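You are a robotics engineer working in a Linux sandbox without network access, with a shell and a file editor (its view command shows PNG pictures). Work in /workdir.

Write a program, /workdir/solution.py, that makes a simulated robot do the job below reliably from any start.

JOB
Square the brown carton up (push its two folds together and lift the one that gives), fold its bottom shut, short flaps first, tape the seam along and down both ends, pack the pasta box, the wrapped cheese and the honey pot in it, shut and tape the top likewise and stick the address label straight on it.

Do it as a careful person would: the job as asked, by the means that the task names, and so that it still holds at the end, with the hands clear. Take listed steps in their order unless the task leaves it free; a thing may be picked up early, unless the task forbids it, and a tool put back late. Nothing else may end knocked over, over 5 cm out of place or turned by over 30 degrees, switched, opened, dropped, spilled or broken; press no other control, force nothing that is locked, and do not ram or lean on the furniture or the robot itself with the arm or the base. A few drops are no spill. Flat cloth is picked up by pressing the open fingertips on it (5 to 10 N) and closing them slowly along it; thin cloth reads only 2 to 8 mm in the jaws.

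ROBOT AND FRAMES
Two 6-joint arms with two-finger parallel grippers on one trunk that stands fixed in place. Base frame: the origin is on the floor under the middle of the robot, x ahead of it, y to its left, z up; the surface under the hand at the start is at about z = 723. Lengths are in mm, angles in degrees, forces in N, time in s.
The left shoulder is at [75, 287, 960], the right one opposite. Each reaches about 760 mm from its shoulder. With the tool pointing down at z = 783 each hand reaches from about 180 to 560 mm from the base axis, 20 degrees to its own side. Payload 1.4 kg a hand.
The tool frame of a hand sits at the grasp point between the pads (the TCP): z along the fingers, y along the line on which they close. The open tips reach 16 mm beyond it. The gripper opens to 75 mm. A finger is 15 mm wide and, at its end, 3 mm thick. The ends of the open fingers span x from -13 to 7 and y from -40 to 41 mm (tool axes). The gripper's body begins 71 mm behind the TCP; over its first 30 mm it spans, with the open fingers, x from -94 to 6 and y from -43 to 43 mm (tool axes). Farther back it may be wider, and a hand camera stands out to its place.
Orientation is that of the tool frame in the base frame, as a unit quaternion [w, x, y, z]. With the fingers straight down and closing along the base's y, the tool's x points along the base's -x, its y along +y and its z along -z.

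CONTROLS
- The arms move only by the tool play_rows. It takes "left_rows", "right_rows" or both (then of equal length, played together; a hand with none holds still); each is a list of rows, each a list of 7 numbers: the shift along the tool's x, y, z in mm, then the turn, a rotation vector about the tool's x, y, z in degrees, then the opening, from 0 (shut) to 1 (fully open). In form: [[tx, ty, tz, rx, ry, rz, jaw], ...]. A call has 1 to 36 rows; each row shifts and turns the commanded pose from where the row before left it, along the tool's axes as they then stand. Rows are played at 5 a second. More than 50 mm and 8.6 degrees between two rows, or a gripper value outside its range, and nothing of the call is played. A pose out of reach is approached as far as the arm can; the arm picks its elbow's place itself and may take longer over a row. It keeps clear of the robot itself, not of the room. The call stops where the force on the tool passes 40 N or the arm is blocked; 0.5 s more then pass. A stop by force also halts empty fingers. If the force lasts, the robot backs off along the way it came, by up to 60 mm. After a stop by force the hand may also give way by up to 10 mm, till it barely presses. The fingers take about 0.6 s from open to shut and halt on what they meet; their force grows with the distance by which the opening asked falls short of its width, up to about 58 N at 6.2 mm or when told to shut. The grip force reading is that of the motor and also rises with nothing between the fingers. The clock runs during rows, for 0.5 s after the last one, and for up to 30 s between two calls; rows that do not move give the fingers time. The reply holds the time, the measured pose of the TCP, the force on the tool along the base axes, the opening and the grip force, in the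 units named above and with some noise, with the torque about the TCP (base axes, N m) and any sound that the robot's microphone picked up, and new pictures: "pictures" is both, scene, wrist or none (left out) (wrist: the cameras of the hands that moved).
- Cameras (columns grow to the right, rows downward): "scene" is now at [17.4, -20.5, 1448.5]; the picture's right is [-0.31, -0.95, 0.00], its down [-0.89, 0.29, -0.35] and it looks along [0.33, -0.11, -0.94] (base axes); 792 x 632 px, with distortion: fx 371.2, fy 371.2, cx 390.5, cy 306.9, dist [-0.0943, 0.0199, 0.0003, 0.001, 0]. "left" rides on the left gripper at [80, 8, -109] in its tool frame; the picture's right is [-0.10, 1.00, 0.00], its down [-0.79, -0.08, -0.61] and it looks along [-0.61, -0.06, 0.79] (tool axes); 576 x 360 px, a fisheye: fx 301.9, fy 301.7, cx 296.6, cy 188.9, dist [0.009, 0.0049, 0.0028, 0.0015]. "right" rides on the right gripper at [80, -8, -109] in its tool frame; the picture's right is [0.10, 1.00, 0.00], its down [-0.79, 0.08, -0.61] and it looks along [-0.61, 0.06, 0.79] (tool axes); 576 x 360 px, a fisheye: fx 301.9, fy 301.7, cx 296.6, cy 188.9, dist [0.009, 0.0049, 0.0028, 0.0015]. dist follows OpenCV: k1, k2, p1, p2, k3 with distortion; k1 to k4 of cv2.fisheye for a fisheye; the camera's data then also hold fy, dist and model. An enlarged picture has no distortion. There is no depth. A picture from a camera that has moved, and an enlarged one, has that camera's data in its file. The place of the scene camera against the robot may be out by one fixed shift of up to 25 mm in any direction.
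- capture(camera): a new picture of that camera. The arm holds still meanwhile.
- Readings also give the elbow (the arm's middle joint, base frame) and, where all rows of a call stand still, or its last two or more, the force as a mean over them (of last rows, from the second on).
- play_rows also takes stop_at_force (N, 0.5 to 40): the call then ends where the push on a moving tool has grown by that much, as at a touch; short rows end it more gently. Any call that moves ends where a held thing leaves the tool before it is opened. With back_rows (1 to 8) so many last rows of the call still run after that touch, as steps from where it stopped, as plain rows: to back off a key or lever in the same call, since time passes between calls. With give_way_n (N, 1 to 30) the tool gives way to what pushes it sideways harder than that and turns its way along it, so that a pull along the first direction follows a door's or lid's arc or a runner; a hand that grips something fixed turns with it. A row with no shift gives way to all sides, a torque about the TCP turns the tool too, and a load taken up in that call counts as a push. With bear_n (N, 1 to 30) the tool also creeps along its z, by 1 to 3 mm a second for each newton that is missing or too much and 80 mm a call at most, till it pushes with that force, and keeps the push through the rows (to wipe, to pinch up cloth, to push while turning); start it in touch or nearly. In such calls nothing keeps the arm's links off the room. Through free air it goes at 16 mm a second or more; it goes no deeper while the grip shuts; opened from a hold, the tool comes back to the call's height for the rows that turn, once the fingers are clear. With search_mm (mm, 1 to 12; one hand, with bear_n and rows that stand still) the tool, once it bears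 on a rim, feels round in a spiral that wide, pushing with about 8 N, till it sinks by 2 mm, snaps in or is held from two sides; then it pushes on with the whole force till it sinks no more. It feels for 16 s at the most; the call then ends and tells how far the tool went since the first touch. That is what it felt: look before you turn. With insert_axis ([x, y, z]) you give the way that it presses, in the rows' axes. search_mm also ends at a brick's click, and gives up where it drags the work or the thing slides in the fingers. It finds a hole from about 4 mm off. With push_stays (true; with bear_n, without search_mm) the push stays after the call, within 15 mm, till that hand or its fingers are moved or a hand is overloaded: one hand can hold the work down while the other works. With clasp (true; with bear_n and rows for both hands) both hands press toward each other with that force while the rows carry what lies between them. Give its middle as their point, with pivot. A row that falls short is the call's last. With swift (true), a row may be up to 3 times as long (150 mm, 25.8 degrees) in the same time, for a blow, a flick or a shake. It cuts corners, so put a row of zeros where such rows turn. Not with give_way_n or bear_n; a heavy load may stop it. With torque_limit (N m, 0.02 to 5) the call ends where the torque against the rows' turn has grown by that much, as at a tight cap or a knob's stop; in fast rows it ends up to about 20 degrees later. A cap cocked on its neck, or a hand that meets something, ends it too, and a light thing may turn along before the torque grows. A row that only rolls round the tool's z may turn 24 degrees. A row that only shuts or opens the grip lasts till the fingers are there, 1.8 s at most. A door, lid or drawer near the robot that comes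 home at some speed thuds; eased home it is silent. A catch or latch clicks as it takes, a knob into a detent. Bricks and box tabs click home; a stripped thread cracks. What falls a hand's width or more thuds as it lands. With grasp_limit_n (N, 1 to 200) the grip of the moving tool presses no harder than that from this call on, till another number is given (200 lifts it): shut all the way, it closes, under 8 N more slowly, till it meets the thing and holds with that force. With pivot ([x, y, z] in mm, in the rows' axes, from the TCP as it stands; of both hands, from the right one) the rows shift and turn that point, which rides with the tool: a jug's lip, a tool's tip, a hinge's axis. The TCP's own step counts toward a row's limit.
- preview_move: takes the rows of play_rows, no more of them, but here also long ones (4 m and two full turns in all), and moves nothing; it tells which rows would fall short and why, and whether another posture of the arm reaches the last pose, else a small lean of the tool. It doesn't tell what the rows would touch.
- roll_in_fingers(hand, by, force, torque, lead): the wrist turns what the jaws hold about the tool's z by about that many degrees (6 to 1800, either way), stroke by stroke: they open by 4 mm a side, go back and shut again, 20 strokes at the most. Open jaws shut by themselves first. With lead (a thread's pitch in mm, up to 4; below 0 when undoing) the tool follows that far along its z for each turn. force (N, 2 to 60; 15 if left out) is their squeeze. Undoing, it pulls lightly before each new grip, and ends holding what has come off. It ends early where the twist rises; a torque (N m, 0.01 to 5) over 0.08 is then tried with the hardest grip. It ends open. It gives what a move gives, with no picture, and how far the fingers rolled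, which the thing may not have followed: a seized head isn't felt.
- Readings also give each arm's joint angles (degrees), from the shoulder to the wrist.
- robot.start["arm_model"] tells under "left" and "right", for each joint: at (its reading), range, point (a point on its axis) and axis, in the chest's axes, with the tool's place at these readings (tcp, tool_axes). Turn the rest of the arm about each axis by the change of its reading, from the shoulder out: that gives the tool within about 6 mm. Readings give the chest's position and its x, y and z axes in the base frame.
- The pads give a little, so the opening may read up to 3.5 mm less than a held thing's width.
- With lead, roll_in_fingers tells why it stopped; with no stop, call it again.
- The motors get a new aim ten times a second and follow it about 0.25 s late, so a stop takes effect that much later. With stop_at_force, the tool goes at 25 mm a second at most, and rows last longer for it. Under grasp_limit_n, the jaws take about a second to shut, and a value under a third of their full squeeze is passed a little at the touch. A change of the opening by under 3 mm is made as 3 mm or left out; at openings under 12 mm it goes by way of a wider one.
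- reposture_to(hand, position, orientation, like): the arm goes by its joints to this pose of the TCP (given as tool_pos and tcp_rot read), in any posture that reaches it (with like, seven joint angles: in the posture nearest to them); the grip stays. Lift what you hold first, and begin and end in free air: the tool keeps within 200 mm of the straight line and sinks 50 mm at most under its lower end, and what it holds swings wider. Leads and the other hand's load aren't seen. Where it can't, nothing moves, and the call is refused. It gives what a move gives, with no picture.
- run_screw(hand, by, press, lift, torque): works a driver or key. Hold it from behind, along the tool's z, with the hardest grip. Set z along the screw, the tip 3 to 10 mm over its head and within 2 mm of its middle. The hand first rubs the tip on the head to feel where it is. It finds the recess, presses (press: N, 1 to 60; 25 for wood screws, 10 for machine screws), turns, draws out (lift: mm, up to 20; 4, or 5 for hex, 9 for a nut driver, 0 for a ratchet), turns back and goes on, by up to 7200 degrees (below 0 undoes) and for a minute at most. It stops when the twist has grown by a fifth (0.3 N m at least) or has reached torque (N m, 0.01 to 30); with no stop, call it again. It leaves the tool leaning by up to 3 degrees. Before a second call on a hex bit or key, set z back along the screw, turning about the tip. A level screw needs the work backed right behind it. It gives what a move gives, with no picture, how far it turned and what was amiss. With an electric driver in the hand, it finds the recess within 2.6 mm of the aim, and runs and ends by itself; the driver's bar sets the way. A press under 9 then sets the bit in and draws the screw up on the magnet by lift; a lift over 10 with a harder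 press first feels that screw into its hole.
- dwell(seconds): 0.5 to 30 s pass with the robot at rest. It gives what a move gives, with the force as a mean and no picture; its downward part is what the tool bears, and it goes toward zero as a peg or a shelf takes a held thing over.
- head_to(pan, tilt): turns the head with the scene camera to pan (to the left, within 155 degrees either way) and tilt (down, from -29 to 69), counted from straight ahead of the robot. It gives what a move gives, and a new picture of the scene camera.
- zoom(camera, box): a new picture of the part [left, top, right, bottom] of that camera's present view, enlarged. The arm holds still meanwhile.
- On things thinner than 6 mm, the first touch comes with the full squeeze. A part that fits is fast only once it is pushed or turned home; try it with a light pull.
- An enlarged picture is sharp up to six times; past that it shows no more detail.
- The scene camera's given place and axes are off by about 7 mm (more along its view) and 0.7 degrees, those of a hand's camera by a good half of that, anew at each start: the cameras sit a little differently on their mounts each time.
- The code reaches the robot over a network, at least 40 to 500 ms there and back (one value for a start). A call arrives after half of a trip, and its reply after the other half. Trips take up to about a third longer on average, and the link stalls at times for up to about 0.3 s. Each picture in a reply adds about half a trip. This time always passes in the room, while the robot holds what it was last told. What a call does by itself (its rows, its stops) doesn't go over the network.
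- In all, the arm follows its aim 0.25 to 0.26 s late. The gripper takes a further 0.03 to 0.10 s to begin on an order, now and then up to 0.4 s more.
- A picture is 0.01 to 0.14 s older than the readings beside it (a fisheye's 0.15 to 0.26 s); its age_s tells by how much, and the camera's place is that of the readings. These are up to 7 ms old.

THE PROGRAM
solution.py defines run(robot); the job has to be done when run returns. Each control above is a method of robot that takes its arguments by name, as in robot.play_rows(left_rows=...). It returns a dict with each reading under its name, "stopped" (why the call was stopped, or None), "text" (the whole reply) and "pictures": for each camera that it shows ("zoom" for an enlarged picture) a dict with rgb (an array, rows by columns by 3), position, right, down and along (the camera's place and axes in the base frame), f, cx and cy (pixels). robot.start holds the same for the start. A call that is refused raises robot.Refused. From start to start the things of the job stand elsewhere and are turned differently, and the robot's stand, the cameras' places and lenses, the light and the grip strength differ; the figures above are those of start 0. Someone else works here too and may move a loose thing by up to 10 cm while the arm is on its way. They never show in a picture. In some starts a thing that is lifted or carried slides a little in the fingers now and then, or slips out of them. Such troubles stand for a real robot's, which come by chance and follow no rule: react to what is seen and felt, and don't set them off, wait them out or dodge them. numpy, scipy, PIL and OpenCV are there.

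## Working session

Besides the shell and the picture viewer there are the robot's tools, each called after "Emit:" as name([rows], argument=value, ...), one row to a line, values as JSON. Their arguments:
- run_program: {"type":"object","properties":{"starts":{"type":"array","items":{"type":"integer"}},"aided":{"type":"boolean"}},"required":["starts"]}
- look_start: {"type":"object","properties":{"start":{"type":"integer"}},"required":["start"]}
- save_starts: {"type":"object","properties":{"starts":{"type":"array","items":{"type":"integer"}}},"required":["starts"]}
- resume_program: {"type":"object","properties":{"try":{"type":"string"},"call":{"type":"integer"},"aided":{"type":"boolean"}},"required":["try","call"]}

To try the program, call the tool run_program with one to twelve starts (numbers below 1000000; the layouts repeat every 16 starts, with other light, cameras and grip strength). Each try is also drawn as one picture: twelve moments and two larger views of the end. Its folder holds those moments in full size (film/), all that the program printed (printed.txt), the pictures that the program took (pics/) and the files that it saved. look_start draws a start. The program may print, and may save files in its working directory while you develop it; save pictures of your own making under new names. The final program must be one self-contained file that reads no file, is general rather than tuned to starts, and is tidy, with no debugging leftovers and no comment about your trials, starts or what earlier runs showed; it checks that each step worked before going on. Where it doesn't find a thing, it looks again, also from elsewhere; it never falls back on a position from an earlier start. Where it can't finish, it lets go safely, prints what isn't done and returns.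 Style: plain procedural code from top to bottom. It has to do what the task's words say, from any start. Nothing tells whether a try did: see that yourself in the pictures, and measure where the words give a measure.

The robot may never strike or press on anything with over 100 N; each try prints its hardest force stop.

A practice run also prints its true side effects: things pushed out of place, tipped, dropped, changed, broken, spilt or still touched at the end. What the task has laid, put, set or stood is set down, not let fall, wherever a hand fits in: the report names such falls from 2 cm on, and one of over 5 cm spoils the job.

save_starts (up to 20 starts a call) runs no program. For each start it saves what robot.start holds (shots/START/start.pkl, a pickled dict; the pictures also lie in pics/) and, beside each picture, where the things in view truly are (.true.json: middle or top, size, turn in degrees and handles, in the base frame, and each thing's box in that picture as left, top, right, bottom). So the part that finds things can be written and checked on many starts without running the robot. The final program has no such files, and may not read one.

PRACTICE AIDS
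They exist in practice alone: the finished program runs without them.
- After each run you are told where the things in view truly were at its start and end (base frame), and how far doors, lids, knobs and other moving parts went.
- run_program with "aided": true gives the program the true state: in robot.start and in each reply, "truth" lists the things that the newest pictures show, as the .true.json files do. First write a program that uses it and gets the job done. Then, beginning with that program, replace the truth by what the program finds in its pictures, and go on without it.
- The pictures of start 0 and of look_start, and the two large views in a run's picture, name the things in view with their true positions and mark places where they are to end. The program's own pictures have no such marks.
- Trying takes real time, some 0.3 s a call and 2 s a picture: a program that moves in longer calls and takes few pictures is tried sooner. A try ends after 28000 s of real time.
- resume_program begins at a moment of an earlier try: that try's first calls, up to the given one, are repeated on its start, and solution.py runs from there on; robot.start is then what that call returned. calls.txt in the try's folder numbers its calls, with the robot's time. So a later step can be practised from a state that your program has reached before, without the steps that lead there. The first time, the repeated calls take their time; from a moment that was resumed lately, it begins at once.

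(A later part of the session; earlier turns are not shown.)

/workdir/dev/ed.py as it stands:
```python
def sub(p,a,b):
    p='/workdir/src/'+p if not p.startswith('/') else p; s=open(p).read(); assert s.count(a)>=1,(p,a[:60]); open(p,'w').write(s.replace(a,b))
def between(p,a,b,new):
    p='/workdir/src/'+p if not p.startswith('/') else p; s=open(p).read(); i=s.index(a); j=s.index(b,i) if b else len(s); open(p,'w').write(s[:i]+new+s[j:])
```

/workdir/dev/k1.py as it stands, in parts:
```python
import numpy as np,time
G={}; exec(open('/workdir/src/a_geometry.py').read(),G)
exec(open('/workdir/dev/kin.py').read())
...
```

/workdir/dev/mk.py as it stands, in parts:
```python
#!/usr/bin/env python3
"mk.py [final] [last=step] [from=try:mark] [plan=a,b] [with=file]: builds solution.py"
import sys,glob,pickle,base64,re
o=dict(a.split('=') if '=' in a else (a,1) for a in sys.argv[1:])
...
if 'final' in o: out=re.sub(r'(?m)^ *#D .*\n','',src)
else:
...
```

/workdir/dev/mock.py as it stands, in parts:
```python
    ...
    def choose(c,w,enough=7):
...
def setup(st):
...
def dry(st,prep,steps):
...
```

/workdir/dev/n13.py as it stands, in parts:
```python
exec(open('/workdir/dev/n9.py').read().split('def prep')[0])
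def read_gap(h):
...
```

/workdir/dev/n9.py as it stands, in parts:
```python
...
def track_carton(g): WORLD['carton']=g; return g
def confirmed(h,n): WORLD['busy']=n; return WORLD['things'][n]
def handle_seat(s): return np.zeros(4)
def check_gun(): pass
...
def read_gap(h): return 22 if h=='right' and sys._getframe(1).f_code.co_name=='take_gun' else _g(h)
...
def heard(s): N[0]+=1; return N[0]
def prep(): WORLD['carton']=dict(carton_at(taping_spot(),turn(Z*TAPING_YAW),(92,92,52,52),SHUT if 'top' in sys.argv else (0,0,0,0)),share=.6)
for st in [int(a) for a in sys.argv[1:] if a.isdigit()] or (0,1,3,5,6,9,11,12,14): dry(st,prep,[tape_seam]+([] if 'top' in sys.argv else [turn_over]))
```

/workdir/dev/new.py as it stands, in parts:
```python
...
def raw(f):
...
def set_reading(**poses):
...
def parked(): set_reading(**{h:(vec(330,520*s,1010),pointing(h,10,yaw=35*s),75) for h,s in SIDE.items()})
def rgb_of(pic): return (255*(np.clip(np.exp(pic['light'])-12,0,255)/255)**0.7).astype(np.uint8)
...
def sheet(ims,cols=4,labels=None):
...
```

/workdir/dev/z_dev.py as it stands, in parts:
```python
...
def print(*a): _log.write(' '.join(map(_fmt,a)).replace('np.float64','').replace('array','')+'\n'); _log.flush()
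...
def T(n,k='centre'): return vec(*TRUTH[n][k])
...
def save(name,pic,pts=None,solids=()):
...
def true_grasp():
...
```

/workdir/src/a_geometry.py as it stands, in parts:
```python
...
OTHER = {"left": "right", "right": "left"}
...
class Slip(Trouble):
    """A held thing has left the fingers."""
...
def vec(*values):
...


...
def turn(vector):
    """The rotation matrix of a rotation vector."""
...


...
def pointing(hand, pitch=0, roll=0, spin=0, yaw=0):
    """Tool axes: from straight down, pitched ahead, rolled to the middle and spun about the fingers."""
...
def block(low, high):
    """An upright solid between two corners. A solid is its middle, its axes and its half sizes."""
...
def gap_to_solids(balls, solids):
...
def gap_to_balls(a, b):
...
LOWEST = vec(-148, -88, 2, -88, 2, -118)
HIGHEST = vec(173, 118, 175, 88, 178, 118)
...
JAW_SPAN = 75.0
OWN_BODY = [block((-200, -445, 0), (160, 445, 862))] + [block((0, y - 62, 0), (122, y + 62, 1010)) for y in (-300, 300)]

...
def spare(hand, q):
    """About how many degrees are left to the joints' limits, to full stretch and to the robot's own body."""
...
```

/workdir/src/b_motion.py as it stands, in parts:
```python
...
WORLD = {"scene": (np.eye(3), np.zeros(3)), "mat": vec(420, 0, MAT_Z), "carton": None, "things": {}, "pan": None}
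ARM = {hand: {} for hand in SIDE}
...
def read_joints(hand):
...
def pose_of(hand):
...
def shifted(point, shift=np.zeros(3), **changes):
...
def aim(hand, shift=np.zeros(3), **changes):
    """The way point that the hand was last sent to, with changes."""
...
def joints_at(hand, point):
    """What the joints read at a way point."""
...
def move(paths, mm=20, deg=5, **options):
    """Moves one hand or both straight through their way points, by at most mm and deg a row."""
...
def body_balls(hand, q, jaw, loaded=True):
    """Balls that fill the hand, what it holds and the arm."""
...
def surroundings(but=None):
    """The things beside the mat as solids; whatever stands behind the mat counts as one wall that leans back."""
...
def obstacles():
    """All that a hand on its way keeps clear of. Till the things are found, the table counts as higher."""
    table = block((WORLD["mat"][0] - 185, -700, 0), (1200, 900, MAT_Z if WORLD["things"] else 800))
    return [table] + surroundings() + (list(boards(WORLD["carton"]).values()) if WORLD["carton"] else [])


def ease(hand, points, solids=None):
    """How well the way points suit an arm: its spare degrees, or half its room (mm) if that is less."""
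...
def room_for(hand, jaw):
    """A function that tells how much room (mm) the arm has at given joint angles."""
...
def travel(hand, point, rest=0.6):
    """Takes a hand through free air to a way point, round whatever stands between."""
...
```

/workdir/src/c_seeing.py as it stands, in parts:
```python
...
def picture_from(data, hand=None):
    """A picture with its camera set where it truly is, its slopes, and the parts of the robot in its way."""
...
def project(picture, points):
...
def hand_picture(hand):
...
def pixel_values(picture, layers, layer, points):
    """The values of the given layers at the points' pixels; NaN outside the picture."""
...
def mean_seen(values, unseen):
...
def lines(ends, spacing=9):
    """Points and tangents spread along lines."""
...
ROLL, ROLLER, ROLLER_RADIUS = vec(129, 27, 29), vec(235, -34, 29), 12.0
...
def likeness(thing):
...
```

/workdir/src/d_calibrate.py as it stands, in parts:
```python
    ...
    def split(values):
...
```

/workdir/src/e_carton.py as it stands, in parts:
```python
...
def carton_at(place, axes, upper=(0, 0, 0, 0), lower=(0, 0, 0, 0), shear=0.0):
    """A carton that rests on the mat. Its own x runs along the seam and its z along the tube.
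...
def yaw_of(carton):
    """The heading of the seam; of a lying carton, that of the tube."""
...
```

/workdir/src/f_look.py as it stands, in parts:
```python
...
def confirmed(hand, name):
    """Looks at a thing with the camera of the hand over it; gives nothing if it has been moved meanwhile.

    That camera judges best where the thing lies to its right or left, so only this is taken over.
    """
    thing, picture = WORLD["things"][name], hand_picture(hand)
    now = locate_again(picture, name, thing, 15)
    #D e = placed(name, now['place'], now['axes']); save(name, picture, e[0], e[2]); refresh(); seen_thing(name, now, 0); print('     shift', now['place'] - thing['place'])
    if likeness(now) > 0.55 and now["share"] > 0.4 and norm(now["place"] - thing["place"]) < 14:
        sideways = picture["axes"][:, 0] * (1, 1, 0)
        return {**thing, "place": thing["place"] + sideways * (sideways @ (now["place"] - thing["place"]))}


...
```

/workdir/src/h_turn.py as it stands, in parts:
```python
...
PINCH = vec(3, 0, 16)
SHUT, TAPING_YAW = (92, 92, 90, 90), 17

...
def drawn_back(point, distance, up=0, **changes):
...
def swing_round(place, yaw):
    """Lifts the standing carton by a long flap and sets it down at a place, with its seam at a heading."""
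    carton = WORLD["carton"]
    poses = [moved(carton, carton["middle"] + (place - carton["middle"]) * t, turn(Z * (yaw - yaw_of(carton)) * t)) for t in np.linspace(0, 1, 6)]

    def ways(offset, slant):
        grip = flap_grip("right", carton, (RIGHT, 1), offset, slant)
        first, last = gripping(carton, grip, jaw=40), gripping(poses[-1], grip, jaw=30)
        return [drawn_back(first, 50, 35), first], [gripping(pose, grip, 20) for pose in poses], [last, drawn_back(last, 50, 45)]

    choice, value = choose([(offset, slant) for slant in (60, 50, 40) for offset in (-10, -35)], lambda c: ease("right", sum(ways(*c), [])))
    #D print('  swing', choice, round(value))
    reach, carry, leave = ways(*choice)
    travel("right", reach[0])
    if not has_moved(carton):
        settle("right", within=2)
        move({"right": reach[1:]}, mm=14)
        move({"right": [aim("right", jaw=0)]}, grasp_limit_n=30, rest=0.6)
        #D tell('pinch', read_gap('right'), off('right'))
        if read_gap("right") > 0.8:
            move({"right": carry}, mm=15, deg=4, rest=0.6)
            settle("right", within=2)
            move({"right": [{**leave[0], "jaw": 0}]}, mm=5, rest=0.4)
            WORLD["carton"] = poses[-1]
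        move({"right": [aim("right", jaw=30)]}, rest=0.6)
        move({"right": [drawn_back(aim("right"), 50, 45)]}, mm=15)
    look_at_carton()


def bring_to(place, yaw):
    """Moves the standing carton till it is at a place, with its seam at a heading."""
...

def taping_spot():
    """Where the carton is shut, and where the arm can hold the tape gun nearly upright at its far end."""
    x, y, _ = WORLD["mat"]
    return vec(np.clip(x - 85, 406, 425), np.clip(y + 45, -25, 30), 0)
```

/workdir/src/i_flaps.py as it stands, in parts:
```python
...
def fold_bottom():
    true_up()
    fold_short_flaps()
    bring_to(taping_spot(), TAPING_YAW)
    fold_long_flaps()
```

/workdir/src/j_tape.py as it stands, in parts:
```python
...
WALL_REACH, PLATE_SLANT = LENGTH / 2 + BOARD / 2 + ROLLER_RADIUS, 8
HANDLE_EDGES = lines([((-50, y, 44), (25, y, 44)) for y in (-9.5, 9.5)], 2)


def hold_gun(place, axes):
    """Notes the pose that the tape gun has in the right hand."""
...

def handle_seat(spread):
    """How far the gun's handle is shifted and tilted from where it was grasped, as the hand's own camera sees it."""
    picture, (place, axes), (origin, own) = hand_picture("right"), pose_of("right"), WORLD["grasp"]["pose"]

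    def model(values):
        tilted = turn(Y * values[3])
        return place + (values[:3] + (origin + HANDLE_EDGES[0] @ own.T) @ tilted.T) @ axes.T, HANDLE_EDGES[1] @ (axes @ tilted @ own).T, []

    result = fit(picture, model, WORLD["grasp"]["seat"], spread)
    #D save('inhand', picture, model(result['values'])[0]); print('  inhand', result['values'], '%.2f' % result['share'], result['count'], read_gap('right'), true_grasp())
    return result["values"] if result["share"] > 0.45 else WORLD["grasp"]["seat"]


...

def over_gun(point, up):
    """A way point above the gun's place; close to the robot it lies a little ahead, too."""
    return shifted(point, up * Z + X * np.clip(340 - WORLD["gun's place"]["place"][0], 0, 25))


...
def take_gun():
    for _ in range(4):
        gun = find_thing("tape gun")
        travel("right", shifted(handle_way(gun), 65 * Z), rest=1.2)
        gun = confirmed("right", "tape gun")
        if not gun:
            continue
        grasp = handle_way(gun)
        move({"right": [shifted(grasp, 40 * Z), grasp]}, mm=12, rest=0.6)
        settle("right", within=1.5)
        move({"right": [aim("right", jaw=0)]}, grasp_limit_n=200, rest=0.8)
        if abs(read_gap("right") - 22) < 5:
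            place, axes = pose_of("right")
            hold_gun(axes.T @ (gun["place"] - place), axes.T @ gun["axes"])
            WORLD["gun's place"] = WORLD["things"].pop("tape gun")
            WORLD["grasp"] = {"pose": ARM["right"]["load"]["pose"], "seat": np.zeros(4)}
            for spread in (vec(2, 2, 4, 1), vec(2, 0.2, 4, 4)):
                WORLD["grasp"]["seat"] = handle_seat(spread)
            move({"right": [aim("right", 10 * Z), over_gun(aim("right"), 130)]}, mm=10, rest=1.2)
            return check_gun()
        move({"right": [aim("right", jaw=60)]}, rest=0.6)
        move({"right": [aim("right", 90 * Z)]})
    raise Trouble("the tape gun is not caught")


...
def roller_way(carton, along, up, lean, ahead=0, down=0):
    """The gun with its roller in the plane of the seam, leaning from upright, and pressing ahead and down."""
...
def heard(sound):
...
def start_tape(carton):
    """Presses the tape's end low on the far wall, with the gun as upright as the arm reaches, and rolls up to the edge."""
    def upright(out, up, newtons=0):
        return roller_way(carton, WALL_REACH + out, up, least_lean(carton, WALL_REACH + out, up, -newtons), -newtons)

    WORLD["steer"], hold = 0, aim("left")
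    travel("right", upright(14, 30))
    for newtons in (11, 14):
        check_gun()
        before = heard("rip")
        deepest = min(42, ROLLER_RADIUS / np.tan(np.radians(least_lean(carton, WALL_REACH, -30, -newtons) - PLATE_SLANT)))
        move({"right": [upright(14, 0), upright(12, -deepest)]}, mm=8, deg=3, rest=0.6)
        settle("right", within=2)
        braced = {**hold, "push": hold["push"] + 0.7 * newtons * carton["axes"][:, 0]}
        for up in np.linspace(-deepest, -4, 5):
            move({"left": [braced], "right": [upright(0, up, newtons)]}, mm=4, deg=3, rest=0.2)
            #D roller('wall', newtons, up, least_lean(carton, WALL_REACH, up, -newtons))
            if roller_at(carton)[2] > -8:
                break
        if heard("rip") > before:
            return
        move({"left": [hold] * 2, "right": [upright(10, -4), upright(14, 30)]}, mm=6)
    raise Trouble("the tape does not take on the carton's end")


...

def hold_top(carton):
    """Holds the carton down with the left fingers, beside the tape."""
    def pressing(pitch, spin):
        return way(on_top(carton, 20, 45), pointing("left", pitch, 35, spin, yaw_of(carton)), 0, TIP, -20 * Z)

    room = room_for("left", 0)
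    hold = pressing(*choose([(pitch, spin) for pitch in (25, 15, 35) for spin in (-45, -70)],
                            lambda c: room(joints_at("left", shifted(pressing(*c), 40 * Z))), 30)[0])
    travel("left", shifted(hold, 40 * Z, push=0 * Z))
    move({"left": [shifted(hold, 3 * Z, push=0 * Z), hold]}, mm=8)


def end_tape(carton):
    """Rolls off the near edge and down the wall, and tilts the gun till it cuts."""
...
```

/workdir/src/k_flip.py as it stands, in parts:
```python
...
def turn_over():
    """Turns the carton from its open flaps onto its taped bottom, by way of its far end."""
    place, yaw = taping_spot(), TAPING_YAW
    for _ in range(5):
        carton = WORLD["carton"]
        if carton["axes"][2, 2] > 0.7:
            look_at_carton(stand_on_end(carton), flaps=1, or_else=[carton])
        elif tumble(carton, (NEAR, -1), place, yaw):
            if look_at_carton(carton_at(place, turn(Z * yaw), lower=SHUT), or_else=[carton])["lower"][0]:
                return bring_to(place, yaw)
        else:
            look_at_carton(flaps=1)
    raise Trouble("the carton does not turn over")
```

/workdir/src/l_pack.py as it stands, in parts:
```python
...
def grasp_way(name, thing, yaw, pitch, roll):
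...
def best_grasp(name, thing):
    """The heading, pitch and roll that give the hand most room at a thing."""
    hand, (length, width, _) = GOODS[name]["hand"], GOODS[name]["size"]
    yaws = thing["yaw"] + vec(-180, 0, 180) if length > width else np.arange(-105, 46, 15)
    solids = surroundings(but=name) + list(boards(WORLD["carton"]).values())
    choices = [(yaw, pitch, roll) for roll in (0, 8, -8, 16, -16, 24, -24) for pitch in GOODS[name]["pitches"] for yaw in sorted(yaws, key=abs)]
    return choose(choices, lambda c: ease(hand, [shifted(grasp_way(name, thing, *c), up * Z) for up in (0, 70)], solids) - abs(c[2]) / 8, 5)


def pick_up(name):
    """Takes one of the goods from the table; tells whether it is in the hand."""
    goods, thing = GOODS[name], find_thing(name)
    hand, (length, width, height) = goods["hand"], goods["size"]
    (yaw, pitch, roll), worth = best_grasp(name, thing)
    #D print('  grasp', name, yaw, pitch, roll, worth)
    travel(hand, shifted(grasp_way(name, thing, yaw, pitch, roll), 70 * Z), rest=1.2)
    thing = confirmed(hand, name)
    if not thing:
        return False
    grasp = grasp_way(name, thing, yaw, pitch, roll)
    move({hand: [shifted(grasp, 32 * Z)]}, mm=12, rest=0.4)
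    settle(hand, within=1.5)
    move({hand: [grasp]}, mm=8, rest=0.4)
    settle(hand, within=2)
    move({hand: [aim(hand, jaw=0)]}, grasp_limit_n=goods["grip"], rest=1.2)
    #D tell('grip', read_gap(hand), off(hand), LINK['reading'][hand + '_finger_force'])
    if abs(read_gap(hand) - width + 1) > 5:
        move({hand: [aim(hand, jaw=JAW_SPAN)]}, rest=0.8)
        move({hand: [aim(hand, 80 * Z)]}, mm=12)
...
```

View /workdir/pics/m.png

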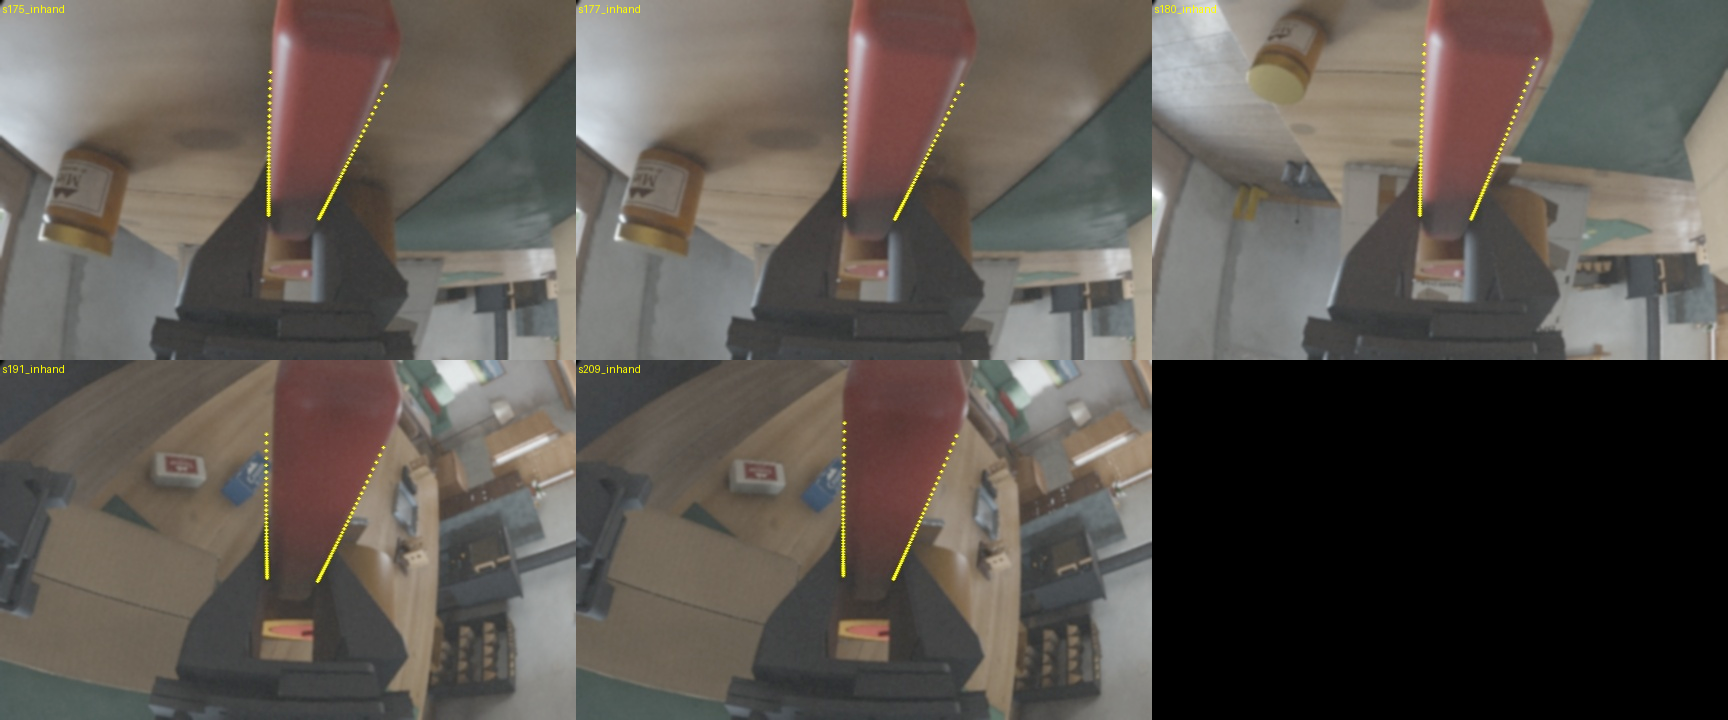

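```bash
cd /workdir && grep -l inhand runs/*/log.txt | tr '\n' ' '; ls runs/086_start12/pics | head -20 | tr '\n' ' '; for r in 079_start12 080_start12 081_start12 082_start12; do echo $r; grep inhand runs/$r/log.txt | cut -c1-140; done
```

```text
runs/077_start9/log.txt runs/078_start12/log.txt runs/078_start5/log.txt runs/080_start12/log.txt runs/081_start12/log.txt runs/082_start12/log.txt runs/084_start5/log.txt runs/086_start12/log.txt 202_zoom.json 202_zoom.png 203_zoom.json 203_zoom.png 205_right.json 205_right.png 206_scene.json 206_scene.png 210_right.json 210_right.png 211_scene.json 211_scene.png 212_right.json 212_right.png 213_scene.json 213_scene.png 215_right.json 215_right.png 216_scene.json 216_scene.png 079_start12
080_start12
  inhand [-0.7 -0.8 -5.3 -0.4] 0.86 75 21.8 ('true', ([ 34.6,   3.6, -22.8]), ([-81.4,  17.4,  46.9]))
  inhand [-0.8 -0.8 -5.4 -0.4] 0.87 75 21.8 ('true', ([ 34.6,   3.6, -22.8]), ([-81.4,  17.4,  46.9]))
  inhand [-0.8 -0.7 -5.9 -1. ] 0.87 76 21.8 ('true', ([ 35.8,   1.7, -21.7]), ([-81.3,  18. ,  47.2]))
  inhand [-0.4 -0.2 -3.4  4.7] 0.71 73 21.8 ('true', ([ 29.7,   1. , -23.8]), ([-78.3,  15.6,  53. ]))
081_start12
  inhand [-0.8 -1.5 -6.  -0.7] 0.90 75 21.8 ('true', ([ 35.1,   2.6, -22.4]), ([-81.6,  17.8,  46.4]))
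  inhand [-0.9 -1.5 -6.2 -0.9] 0.92 76 21.8 ('true', ([ 35.1,   2.6, -22.4]), ([-81.6,  17.8,  46.4]))
  inhand [-0.8 -1.2 -6.5 -1.3] 0.89 76 21.8 ('true', ([ 35.6,   2.3, -21. ]), ([-80.4,  17.8,  46.4]))
  inhand [-1.2 -1.6 -8.2 -1.1] 0.54 76 21.8 ('true', ([ 32.5,   0.6, -19.9]), ([-82.8,  16.6,  44.9]))
082_start12
  inhand [-1.2 -1.5 -9.  -1.6] 0.54 76 21.8 ('true', ([ 32.5,   0.7, -20. ]), ([-82.7,  16.7,  45. ]))grep: runs/079_start12/log.txt: No such file or directory
```

```bash
cd /workdir && cat > dev/n15.py <<'E'
exec(open('/workdir/dev/new.py').read()); parked()
A=pointing('right',30); origin=A.T@-vec(40,0,26); own=A.T; ims=[];labs=[]
for r in sys.argv[1:]:
  for f in sorted(glob.glob(f'/workdir/runs/{r}/pics/*_right.png')):
    d=raw(f); L=np.log(d['rgb'].astype(float)+12)
    if (L[60:180,290:330]@vec(1,-2,1)).mean()<0.35: continue
    C=np.column_stack([d['right'],d['down'],d['along']]); M=np.array([[0.10,1,0],[-0.79,0.08,-0.61],[-0.61,0.06,0.79]]).T; u,s,v=np.linalg.svd(M); M=u@v
    R=C@M.T; p=vec(*d['position'])-R@vec(80,-8,-109); set_reading(right=(p,R,22)); pic=picture_from(d); pic['eye'],pic['axes']=vec(*d['position']),C
    tilts=np.arange(-12,12,0.25); hub=origin+np.array([(129,y,57) for y in (4,8,12,16)])@own.T
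    P=np.array([p+hub@(R@turn(Y*t)).T for t in tilts]); red=mean_seen(pixel_values(pic,(pic['light']@vec(1,-2,1))[None],0,P),0)
    sm=np.convolve(red-np.median(red),np.hanning(15)/7,'same'); k=sm.argmax()
    print(r,f[-13:-10],tilts[k],'%.2f'%sm[k]); im=rgb_of(pic)
    for u,v in project(pic,P[[0,k,-1]].reshape(-1,3)): im[int(v),int(u)]=(0,255,0)
    ims.append(cv2.resize(im[210:320,240:350],(220,220))); labs.append(r[:3]+' '+f[-13:-10])
sheet(ims,8,labs)
E
python dev/n15.py 077_start9 078_start5 078_start12 080_start12 081_start12 086_start12 | tr '\n' ';'
```

```text
077_start9 220 11.25 0.04;078_start5 182 11.25 0.08;078_start5 185 11.0 0.05;078_start12 196 5.75 0.02;078_start12 200 10.75 0.16;078_start12 203 10.75 0.15;078_start12 214 9.0 0.01;080_start12 209 2.75 0.33;080_start12 211 2.75 0.33;080_start12 214 2.75 0.29;080_start12 226 6.5 0.51;081_start12 209 2.75 0.33;081_start12 211 2.5 0.33;081_start12 214 2.75 0.29;081_start12 226 1.75 0.63;086_start12 210 2.5 0.31;086_start12 212 2.5 0.32;086_start12 215 2.5 0.28;086_start12 226 1.75 0.64;086_start12 244 1.75 0.66;
```

```bash
cd /workdir && cat > dev/n16.py <<'E'
exec(open('/workdir/dev/mock.py').read())
setup(12); A=pointing('right',30); hold_gun(A.T@-vec(40,0,26),A.T); WORLD['steer']=0
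for low in ((0,0,0,0),SHUT):
  print('top' if low[0] else 'bottom')
  for x in (400,415,430):
    for y in (-60,-25,0,30):
        o=[]
        for yaw in (5,11,17,23,29):
            c=carton_at(vec(x,y,0),turn(Z*yaw),SHUT,low)
            o.append(choose(range(10,49,1),lambda l:ease('right',[roller_way(c,WALL_REACH,-35,l,-11)]),1)[0])
        print(x,y,o,end=' | ')
    print()
E
python dev/n16.py
```

```text
bottom
400 -60 [10, 15, 21, 27, 34] | 400 -25 [10, 14, 19, 25, 31] | 400 0 [36, 13, 18, 24, 29] | 400 30 [47, 15, 19, 24, 28] | 
415 -60 [12, 17, 23, 29, 36] | 415 -25 [11, 16, 21, 27, 33] | 415 0 [32, 16, 21, 26, 31] | 415 30 [45, 17, 21, 26, 31] | 
430 -60 [14, 19, 25, 31, 38] | 430 -25 [13, 18, 23, 29, 35] | 430 0 [28, 18, 23, 28, 34] | 430 30 [43, 19, 24, 29, 33] | 
top
400 -60 [10, 10, 15, 21, 27] | 400 -25 [10, 10, 13, 18, 24] | 400 0 [36, 10, 13, 18, 23] | 400 30 [47, 17, 14, 18, 23] | 
415 -60 [10, 11, 17, 23, 29] | 415 -25 [10, 10, 15, 21, 27] | 415 0 [33, 10, 15, 20, 26] | 415 30 [45, 11, 16, 21, 26] | 
430 -60 [10, 13, 19, 25, 31] | 430 -25 [10, 13, 18, 23, 29] | 430 0 [29, 13, 18, 23, 28] | 430 30 [43, 14, 19, 24, 29] | 
```

```bash
cd /workdir && for s in 0 5 12; do sed -n '/MARK stand_up/,/MARK fold_bottom/p' runs/078_start$s/log.txt | grep -v '^  still' | cut -c1-175; done
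```

```text
MARK stand_up 112 t 244
  TEXT 117 stopped in row 19 (right hand): the force on the tool passed its limit at 52 N (the readings are from after the stop); the commanded pose is now the measured on
FAILED fold_bottom 117 stopped in row 19 (right hand): the force on the tool passed its limit at 52 N (the readings are from after the stop); the commanded pose is now the mea
  fail #118 | [437. -32. 852.] yaw 89 wall 86 B 68 69 -5 -5 T 1 -1 2 19
MARK stand_up 114 t 252
  fold #121 {'left': 0, 'right': 1} 160 [-2.  2. -1.] [-4. -3. -4.] | [425.   3. 854.] yaw -89 wall 88 B 158 161 -1 -1 T 0 -0 -3 0
  carton #126 [425.  -3. 854.] yaw 90 sh 2 [93. 96. -0. -4.] 0.67 0.67 | [426.   3. 854.] yaw -89 wall 88 B 99 100 -1 -1 T 0 -0 -3 5
  swing (-10, 60) 9
  pinch #131 2.9 [ 1.  1. -1.] | [426.   3. 856.] yaw -89 wall 88 B 99 100 -1 -4 T 0 -0 -3 5
  carton #137 [395.  15. 854.] yaw 20 sh 2 [97. 96. -1. -2.] 0.70 0.70 | [396.  22. 854.] yaw 21 wall 88 B 99 100 -1 -1 T 0 -0 -2 5
  fold #143 {'left': 2, 'right': 3} 90 [-9.  4. -6.] [-1. -4. -3.] | [402.  14. 854.] yaw 21 wall 89 B 99 100 91 90 T 0 -0 -7 11
  carton #148 [401.  16. 854.] yaw 21 sh 3 [98. 97. 58. 52.] 0.73 0.73 | [402.  20. 854.] yaw 21 wall 88 B 99 100 54 53 T 0 -0 -2 7
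MARK fold_bottom 149 t 388
MARK stand_up 129 t 299
  fold #136 {'left': 0, 'right': 1} 160 [ 1.  2. -1.] [ 0. -2. -1.] | [441.   2. 854.] yaw -90 wall 90 B 157 159 0 -0 T -0 0 -1 0
  carton #141 [442.   1. 854.] yaw 90 sh 0 [96. 96. -1. -2.] 0.70 0.70 | [442.   2. 854.] yaw -90 wall 90 B 98 99 0 -0 T -0 0 -1 2
  swing (-10, 60) 2
  pinch #147 2.9 [-3.  1.  4.] | [440.   2. 854.] yaw -89 wall 89 B 98 99 0 -3 T -0 0 -1 1
  carton #153 [421.  22. 854.] yaw 21 sh -0 [96. 95. -0. -3.] 0.73 0.73 | [422.  24. 854.] yaw 21 wall 90 B 98 99 0 -1 T -0 0 0 1
  fold #160 {'left': 2, 'right': 3} 90 [-5.  5. -6.] [ 1. -5. -4.] | [429.  14. 854.] yaw 22 wall 91 B 98 99 91 91 T -0 0 -6 8
  carton #165 [430.  23. 854.] yaw 22 sh 2 [97. 96. 55. 52.] 0.67 0.67 | [430.  23. 854.] yaw 22 wall 88 B 98 99 54 54 T -0 0 -0 3
MARK fold_bottom 166 t 439
```

```bash
cd /workdir && grep -n "taping_spot\|TAPING_YAW" src/*.py dev/n9.py dev/n13.py dev/x1.py | cut -c1-150 && python - <<'E'
exec(open('dev/ed.py').read())
sub('h_turn.py','SHUT, TAPING_YAW = (92, 92, 90, 90), 17','SHUT = (92, 92, 90, 90)')
between('h_turn.py','def taping_spot',None,'''def taping_spot():
    """The place and heading at which the carton is shut: there the arm can hold the tape gun nearly upright at its far end."""
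    x, y, _ = WORLD["mat"]
    place = vec(np.clip(x - 88, 406, 422), np.clip(y + 45, -25, 30), 0)
    return place, 13.5 + place[1] / 12
''')
sub('h_turn.py','turn(Z * (yaw - yaw_of(carton)) * t)) for t','turn(Z * 1.04 * (yaw - yaw_of(carton)) * t)) for t')
sub('i_flaps.py','bring_to(taping_spot(), TAPING_YAW)','bring_to(*taping_spot())')
sub('k_flip.py','place, yaw = taping_spot(), TAPING_YAW','place, yaw = taping_spot()')
sub('j_tape.py','HANDLE_EDGES = lines([((-50, y, 44), (25, y, 44)) for y in (-9.5, 9.5)], 2)\n','HUB = np.array([(ROLL[0], y, 57) for y in (4, 8, 12, 16)])\n')
between('j_tape.py','def handle_seat','def over_gun','''def hub_tilt():
    """The gun's tilt about the line of the jaws, from where the hand's camera sees the roll's red hub between the fingers."""
    picture, (place, axes), (origin, own) = hand_picture("right"), pose_of("right"), WORLD["grasp"]["pose"]
    tilts = np.arange(-10, 20, 0.25)
    points = np.array([place + (origin + HUB @ own.T) @ (axes @ turn(Y * tilt)).T for tilt in tilts])
    red = mean_seen(pixel_values(picture, (picture["light"] @ vec(1, -2, 1))[None], 0, points), 0)
    red = np.convolve(red - np.median(red), np.hanning(15) / 7, "same")
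    #D save('inhand', picture, points[red.argmax()]); print('  inhand', tilts[red.argmax()] + 0.01, '%.2f' % red.max(), read_gap('right'), true_grasp())
    return tilts[red.argmax()] if red.max() > 0.12 else None


def check_gun():
    """Allows for what the gun has turned in the fingers."""
    if read_gap("right") < 12:
        raise Slip("the tape gun has slipped out of the fingers")
    grasp, tilt = WORLD["grasp"], hub_tilt()
    if None not in (tilt, grasp["tilt"]):
        hold_gun(*(turn(Y * (tilt - grasp["tilt"])) @ part for part in grasp["pose"]))


''')
sub('j_tape.py','''            WORLD["grasp"] = {"pose": ARM["right"]["load"]["pose"], "seat": np.zeros(4)}
            for spread in (vec(2, 2, 4, 1), vec(2, 0.2, 4, 4)):
                WORLD["grasp"]["seat"] = handle_seat(spread)
''','''            WORLD["grasp"] = {"pose": ARM["right"]["load"]["pose"]}
            WORLD["grasp"]["tilt"] = hub_tilt()
''')
sub('j_tape.py','''    hold_top(carton)
    end_tape(carton)''','''    hold_top(carton)
    check_gun()
    end_tape(track_carton(carton))''')
sub('l_pack.py','travel(hand, shifted(grasp_way(name, thing, yaw, pitch, roll), 70 * Z), rest=1.2)','travel(hand, drawn_back(grasp_way(name, thing, yaw, pitch, roll), 65, 15), rest=1.2)')
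sub('l_pack.py','move({hand: [shifted(grasp, 32 * Z)]}, mm=12, rest=0.4)','move({hand: [drawn_back(grasp, 25, 12)]}, mm=12, rest=0.4)')
sub('l_pack.py','ease(hand, [shifted(grasp_way(name, thing, *c), up * Z) for up in (0, 70)], solids)','ease(hand, [drawn_back(grasp_way(name, thing, *c), *back) for back in ((0, 0), (65, 15))], solids)')
sub('f_look.py','if likeness(now) > 0.55 and now["share"] > 0.4','if likeness(now) > 0.48 and now["share"] > 0.4')
sub('/workdir/dev/n9.py','carton_at(taping_spot(),turn(Z*TAPING_YAW)','carton_at(taping_spot()[0],turn(Z*taping_spot()[1])')
sub('/workdir/dev/n9.py','def handle_seat(s): return np.zeros(4)','def hub_tilt(): return 0')
E
sed -i 's/carton_at(taping_spot(),turn(Z\*TAPING_YAW)/carton_at(taping_spot()[0],turn(Z*taping_spot()[1])/' dev/n13.py
python dev/n9.py d | sed 's/tape_seam:room[^;]*;//'; python dev/n9.py d top | sed 's/tape_seam:room[^;]*;//'; python dev/n13.py d | cut -c1-260
```

```text
src/h_turn.py:4:SHUT, TAPING_YAW = (92, 92, 90, 90), 17
src/h_turn.py:173:def taping_spot():
src/i_flaps.py:92:    bring_to(taping_spot(), TAPING_YAW)
src/k_flip.py:42:    place, yaw = taping_spot(), TAPING_YAW
dev/n9.py:12:def prep(): WORLD['carton']=dict(carton_at(taping_spot(),turn(Z*TAPING_YAW),(92,92,52,52),SHUT if 'top' in sys.argv else (0,0,0,0)),share
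dev/n13.py:11:def prep(): WORLD['carton']=dict(carton_at(taping_spot(),turn(Z*TAPING_YAW),lower=SHUT),share=.6)
0 tape_seam:spare -8 take_gunr [ 305. -437.  746.] [-35.  18. 150. -14.  74. -31.]; 
1 tape_seam:spare 3 travelr [ 312. -151. 1096.] [  4. -42. 131.  21.  54.  43.];  tape_seam:box -4 ;
3 tape_seam:spare 3 start_taper [553.  67. 904.] [ 22.  54.  28.  77.  25. 108.];
5 tape_seam:spare 1 start_taper [537.  67. 866.] [ 23.  59.  27.  80.  24. 110.]; 
6 tape_seam:spare 1 start_taper [537.  67. 866.] [ 23.  59.  27.  80.  24. 110.]; 
9 tape_seam:spare 3 start_taper [553.  67. 904.] [ 22.  54.  28.  77.  25. 108.]; 
11 tape_seam:spare 1 start_taper [537.  67. 866.] [ 23.  59.  27.  80.  24. 110.];  tape_seam:box -6 ;
12 tape_seam:spare 3 start_taper [553.  67. 904.] [ 22.  54.  28.  77.  25. 108.];
14 tape_seam:spare 1 start_taper [537.  67. 866.] [ 23.  59.  27.  80.  24. 110.]; 
0 tape_seam:spare -8 take_gunr [ 305. -437.  746.] [-35.  18. 150. -14.  74. -31.]; 
1 tape_seam:spare 1 end_taper [378. -26. 811.] [ 24.  -6. 169. -53.  39. 100.];  tape_seam:box -1 ;
3 tape_seam:spare 1 start_taper [564.  71. 787.] [ 22.  67.  27.  56.  29. 100.];
5 tape_seam:spare -1 travelr [ 333.  -21. 1390.] [ 29.  10.  25.  55.  49. -13.]; 
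6 tape_seam:spare -1 travelr [ 333.  -21. 1390.] [ 29.  10.  25.  55.  49. -13.]; 
9 tape_seam:spare 1 start_taper [564.  71. 787.] [ 22.  67.  27.  56.  29. 100.]; 
11 tape_seam:spare -1 travelr [ 333.  -21. 1390.] [ 29.  10.  25.  55.  49. -13.];  tape_seam:box -1 ;
12 tape_seam:spare 1 start_taper [564.  71. 787.] [ 22.  67.  27.  56.  29. 100.];
14 tape_seam:spare -1 travelr [ 333.  -21. 1390.] [ 29.  10.  25.  55.  49. -13.]; 
   wrapped cheese [ 33.  -5. -24.] 2
0
1
2
3
4
5
6
7
8
9
10
11
12
   pasta box [-92.   0. -16.] 2
13 pack:room 7 pick_upl;
14 pack:room 5 pick_upl [486. 300. 793.] [455. 327. 766.  27.];
15
```

```bash
cd /workdir && cat > dev/n17.py <<'E'
sys_argv=__import__('sys').argv
src=open('/workdir/dev/n9.py').read().split('for st in')[0]; exec(src)
_t=travel
def travel(h,p,rest=0.6):
    s,e=(np.clip(joints_at(h,x),LOWEST,HIGHEST) for x in (aim(h),p)); room=room_for(h,20); who=sys._getframe(1).f_code.co_name
    if ARM[h]['load']:
        o=OTHER[h]; B=body_balls(o,read_joints(o),read_gap(o))
        print(who,s.round(),e.round(),[(round(gap_to_solids(body_balls(h,q,20),obstacles())),round(gap_to_balls(body_balls(h,q,20),B)),round(20+4*spare(h,q))) for q in np.linspace(s,e,9)])
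    _t(h,p,rest)
for st in (5,12): dry(st,prep,[tape_seam])
E
python dev/n17.py top; python dev/n17.py
```

```text
park [-11.  -0. 131.  20.  87.  -6.] [-39.  17.  74.  78.  90.  -4.] [(11, 542, 196), (17, 544, 208), (25, 546, 217), (37, 548, 206), (50, 550, 176), (66, 553, 147), (86, 555, 118), (109, 558, 89), (136, 561, 59)]
start_tape [-39.  17.  74.  78.  90.  -4.] [ 22.  60.  28.  63.  32. 101.] [(136, 263, 59), (67, 259, 67), (7, 249, 74), (-40, 230, 82), (-70, 196, 90), (-79, 176, 97), (-52, 166, 74), (-31, 130, 50), (28, 90, 27)]
put_gun_back [ 28. -10. 135.   2.  39. 106.] [-11.   2. 134.  14.  87.  -6.] [(36, 317, 69), (23, 334, 125), (42, 357, 173), (41, 392, 179), (20, 438, 183), (10, 491, 183), (5, 539, 184), (0, 541, 184), (0, 543, 176)]
5 tape_seam:spare -1 travelr; tape_seam:room -0 travelr;
park [ -7.  11. 119.  21.  87.  -6.] [-39.  17.  74.  78.  90.  -4.] [(47, 542, 243), (54, 544, 246), (66, 546, 232), (82, 549, 203), (104, 551, 174), (123, 554, 145), (137, 556, 117), (154, 558, 88), (174, 561, 59)]
start_tape [-39.  17.  74.  78.  90.  -4.] [ 22.  56.  37.  55.  32. 100.] [(174, 267, 59), (162, 263, 71), (106, 258, 83), (58, 223, 94), (27, 185, 106), (15, 159, 118), (16, 148, 102), (37, 143, 84), (27, 106, 65)]
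put_gun_back [ 28. -10. 135.   3.  38. 105.] [ -7.  13. 121.  16.  87.  -6.] [(36, 321, 73), (24, 335, 128), (37, 356, 182), (80, 390, 194), (93, 436, 205), (71, 490, 214), (55, 538, 220), (45, 540, 227), (42, 542, 234)]
12 tape_seam:spare 1 start_taper;
park [-11.  -0. 131.  20.  87.  -6.] [-39.  17.  74.  78.  90.  -4.] [(11, 542, 196), (17, 544, 208), (25, 546, 217), (37, 548, 206), (50, 550, 176), (66, 553, 147), (86, 555, 118), (109, 558, 89), (136, 561, 59)]
start_tape [-39.  17.  74.  78.  90.  -4.] [ 23.  47.  36.  59.  33. 101.] [(136, 247, 59), (69, 244, 69), (11, 239, 78), (-35, 217, 88), (-64, 177, 97), (-74, 147, 107), (-52, 131, 101), (-8, 124, 82), (27, 98, 63)]
put_gun_back [ 28. -13. 120.  21.  39. 106.] [-11.   2. 134.  14.  87.  -6.] [(36, 322, 70), (13, 340, 126), (29, 362, 162), (58, 394, 170), (32, 437, 177), (17, 490, 185), (12, 539, 193), (6, 541, 192), (0, 543, 176)]
5 tape_seam:spare 1 start_taper; tape_seam:room -0 travelr;
park [ -7.  11. 119.  21.  87.  -6.] [-39.  17.  74.  78.  90.  -4.] [(47, 542, 243), (54, 544, 246), (66, 546, 232), (82, 549, 203), (104, 551, 174), (123, 554, 145), (137, 556, 117), (154, 558, 88), (174, 561, 59)]
start_tape [-39.  17.  74.  78.  90.  -4.] [ 22.  50.  33.  59.  33. 100.] [(174, 253, 59), (167, 249, 69), (107, 244, 78), (60, 217, 88), (29, 174, 97), (17, 140, 106), (28, 122, 90), (51, 115, 69), (27, 97, 48)]
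put_gun_back [ 27. -14. 120.  22.  38. 105.] [ -7.  13. 121.  16.  87.  -6.] [(36, 326, 73), (15, 341, 129), (23, 361, 171), (64, 393, 185), (81, 435, 198), (79, 488, 211), (60, 538, 225), (46, 540, 235), (42, 542, 234)]
12 tape_seam:spare 3 start_taper;
```

```bash
cd /workdir && python - <<'E'
exec(open('dev/ed.py').read())
sub('j_tape.py','''    travel("right", upright(14, 30))
    for newtons in (11, 14):
        check_gun()
        before = heard("rip")
''','''    travel("right", roller_way(carton, 70, 75, 40), rest=0)
    move({"right": [upright(14, 30)]}, mm=14, deg=4, rest=0.6)
    for newtons, WORLD["steer"] in ((11, 0), (14, 0), (13, 8), (13, -8)):
        check_gun()
        before = heard("rip")
''')
sub('b_motion.py','''    return [table] + surroundings()''','''    return [table, HEAD] + surroundings()''')
sub('a_geometry.py','''OWN_BODY = [''','''HEAD = block((-120, -110, 0), (110, 110, 1550))
OWN_BODY = [''')
E
cat > dev/n17.py <<'E'
src=open('/workdir/dev/n9.py').read().split('for st in')[0]; exec(src)
_p=play
def play(paths,rest=0,**o):
    if sys._getframe(1).f_code.co_name=='travel':
        for h,p in paths.items():
            if ARM[h]['load']: print(sys._getframe(2).f_code.co_name,len(p),round(max(w['place'][2] for w in p)),end='; ')
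    _p(paths,rest,**o)
for st in (0,1,5,11,12): dry(st,prep,[tape_seam])
E
python dev/n17.py top; python dev/n17.py
```

```text
park 13 1000; start_tape 46 1213; put_gun_back 44 1037; 0 tape_seam:spare -8 playr; tape_seam:room -2 playr;
park 13 1000; start_tape 43 1068; put_gun_back 36 1035; 1 tape_seam:spare 1 playr; tape_seam:room 0 playr; tape_seam:box -1 ;
park 14 1000; start_tape 42 1178; put_gun_back 41 1036; 5 tape_seam:spare 1 playr; tape_seam:room -0 playr;
park 20 1000; start_tape 42 1178; put_gun_back 36 1038; 11 tape_seam:spare 1 playr; tape_seam:room 3 playr; tape_seam:box -1 ;
park 15 1000; start_tape 35 1066; put_gun_back 33 1034; 12 tape_seam:spare 1 playr;
park 13 1000; start_tape 52 1301; put_gun_back 42 1113; 0 tape_seam:spare -8 playr; tape_seam:room -2 playr;
park 13 1000; start_tape 32 1144; put_gun_back 45 1117; 1 tape_seam:spare 3 playr; tape_seam:room 0 playr; tape_seam:box -4 ;
park 14 1000; start_tape 38 1173; put_gun_back 44 1117; 5 tape_seam:spare 1 playr; tape_seam:room -0 playr;
park 20 1000; start_tape 38 1173; put_gun_back 36 1114; 11 tape_seam:spare 1 playr; tape_seam:room 3 playr; tape_seam:box -6 ;
park 15 1000; start_tape 35 1143; put_gun_back 37 1113; 12 tape_seam:spare 3 playr;
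```

```bash
cd /workdir && python dev/mk.py from=086_start12:turn_over
```

```text
086_start12 call 320
```

Emit:
resume_program(try="086_start12", call=320, aided=true)

```text
start 12: the program ran to its end; ended at 1203 s after 227 calls; force stops 1, the hardest at 46 N; side effects: parcel front top is still touched; parcel gun is still touched; picture: runs/087_start12/film.png
truly, at the start (base frame, mm): brown carton middle [450.0, 67.0, 725.0], turned -87.0 degrees; pasta box middle [507.0, 426.0, 750.0], turned 89.0 degrees; brown carton inside top [406.0, 65.0, 806.0], turned -87.0 degrees; wrapped cheese middle [390.0, 324.0, 740.0], turned -136.0 degrees; honey pot middle [480.0, -476.0, 751.0], turned -87.0 degrees; address label middle [664.0, 313.0, 795.0], turned -95.0 degrees; brown carton left bottom flap middle [361.0, 102.0, 731.0], turned to 0.0 degrees (shut 90.0, open 0.0); brown carton left wall middle [448.0, 107.0, 731.0], turned to 2.0 degrees (shut 90.0, open 0.0); brown carton front bottom flap middle [359.0, 62.0, 725.0], turned to 0.0 degrees (shut 90.0, open 0.0); brown carton back bottom flap middle [368.0, -97.0, 734.0], turned to 0.0 degrees (shut 90.0, open 0.0); brown carton left top flap middle [535.0, 112.0, 731.0], turned to 0.0 degrees (shut 90.0, open 0.0); brown carton back wall middle [459.0, -92.0, 734.0], turned to 178.0 degrees (shut 90.0, open 0.0); brown carton front top flap middle [541.0, 72.0, 725.0], turned to 0.0 degrees (shut 90.0, open 0.0); brown carton back top flap middle [550.0, -88.0, 734.0], turned to 0.0 degrees (shut 90.0, open 0.0); label feeder middle [689.0, 310.0, 757.0], turned -95.0 degrees; red tape gun middle [489.0, -322.0, 749.0], turned 0.0 degrees
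truly, at the end (base frame, mm): brown carton middle [484.0, 124.0, 775.0], turned 17.0 degrees; wrapped cheese middle [503.0, 66.0, 750.0], turned -162.0 degrees; address label middle [664.0, 313.0, 795.0], turned -95.0 degrees; brown carton front top flap middle [497.0, 85.0, 826.0], turned to 90.3 degrees (shut 90.0, open 0.0); red tape gun middle [296.0, -38.0, 913.0], turned 12.0 degrees; brown carton right top flap middle [588.0, 70.0, 822.0], turned to 90.0 degrees (shut 90.0, open 0.0); brown carton back top flap middle [523.0, 7.0, 826.0], turned to 90.3 degrees (shut 90.0, open 0.0); brown carton left top flap middle [432.0, 23.0, 816.0], turned to 98.1 degrees (shut 90.0, open 0.0); brown carton front bottom flap middle [497.0, 85.0, 725.0], turned to 90.0 degrees (shut 90.0, open 0.0); brown carton right wall middle [626.0, 82.0, 775.0], turned to 89.0 degrees (shut 90.0, open 0.0); brown carton back wall middle [536.0, -31.0, 775.0], turned to 91.0 degrees (shut 90.0, open 0.0); brown carton left wall middle [394.0, 10.0, 775.0], turned to 89.0 degrees (shut 90.0, open 0.0); label feeder middle [689.0, 310.0, 757.0], turned -95.0 degrees
truly, parts that move: brown carton left bottom flap turns from 90 (shut) to 0 (open) degrees: 0 at the start, 0 to 98.1 on the way, 89.7 at the end; brown carton left wall turns from 90 (shut) to 0 (open) degrees: 2 at the start, 2 to 89 on the way, 89 at the end; brown carton front bottom flap turns from 90 (shut) to 0 (open) degrees: 0 at the start, 0 to 90.7 on the way, 90 at the end; brown carton back bottom flap turns from 90 (shut) to 0 (open) degrees: 0 at the start, 0 to 90.9 on the way, 90 at the end; brown carton left top flap turns from 90 (shut) to 0 (open) degrees: 0 at the start, 0 to 160.9 on the way, 98.1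 at the end; brown carton back wall turns from 90 (shut) to 0 (open) degrees: 178 at the start, 91 to 178 on the way, 91 at the end; brown carton front top flap turns from 90 (shut) to 0 (open) degrees: 0 at the start, -51.1 to 90.7 on the way, 90.3 at the end; brown carton back top flap turns from 90 (shut) to 0 (open) degrees: 0 at the start, -50.2 to 90.3 on the way, 90.3 at the end
```

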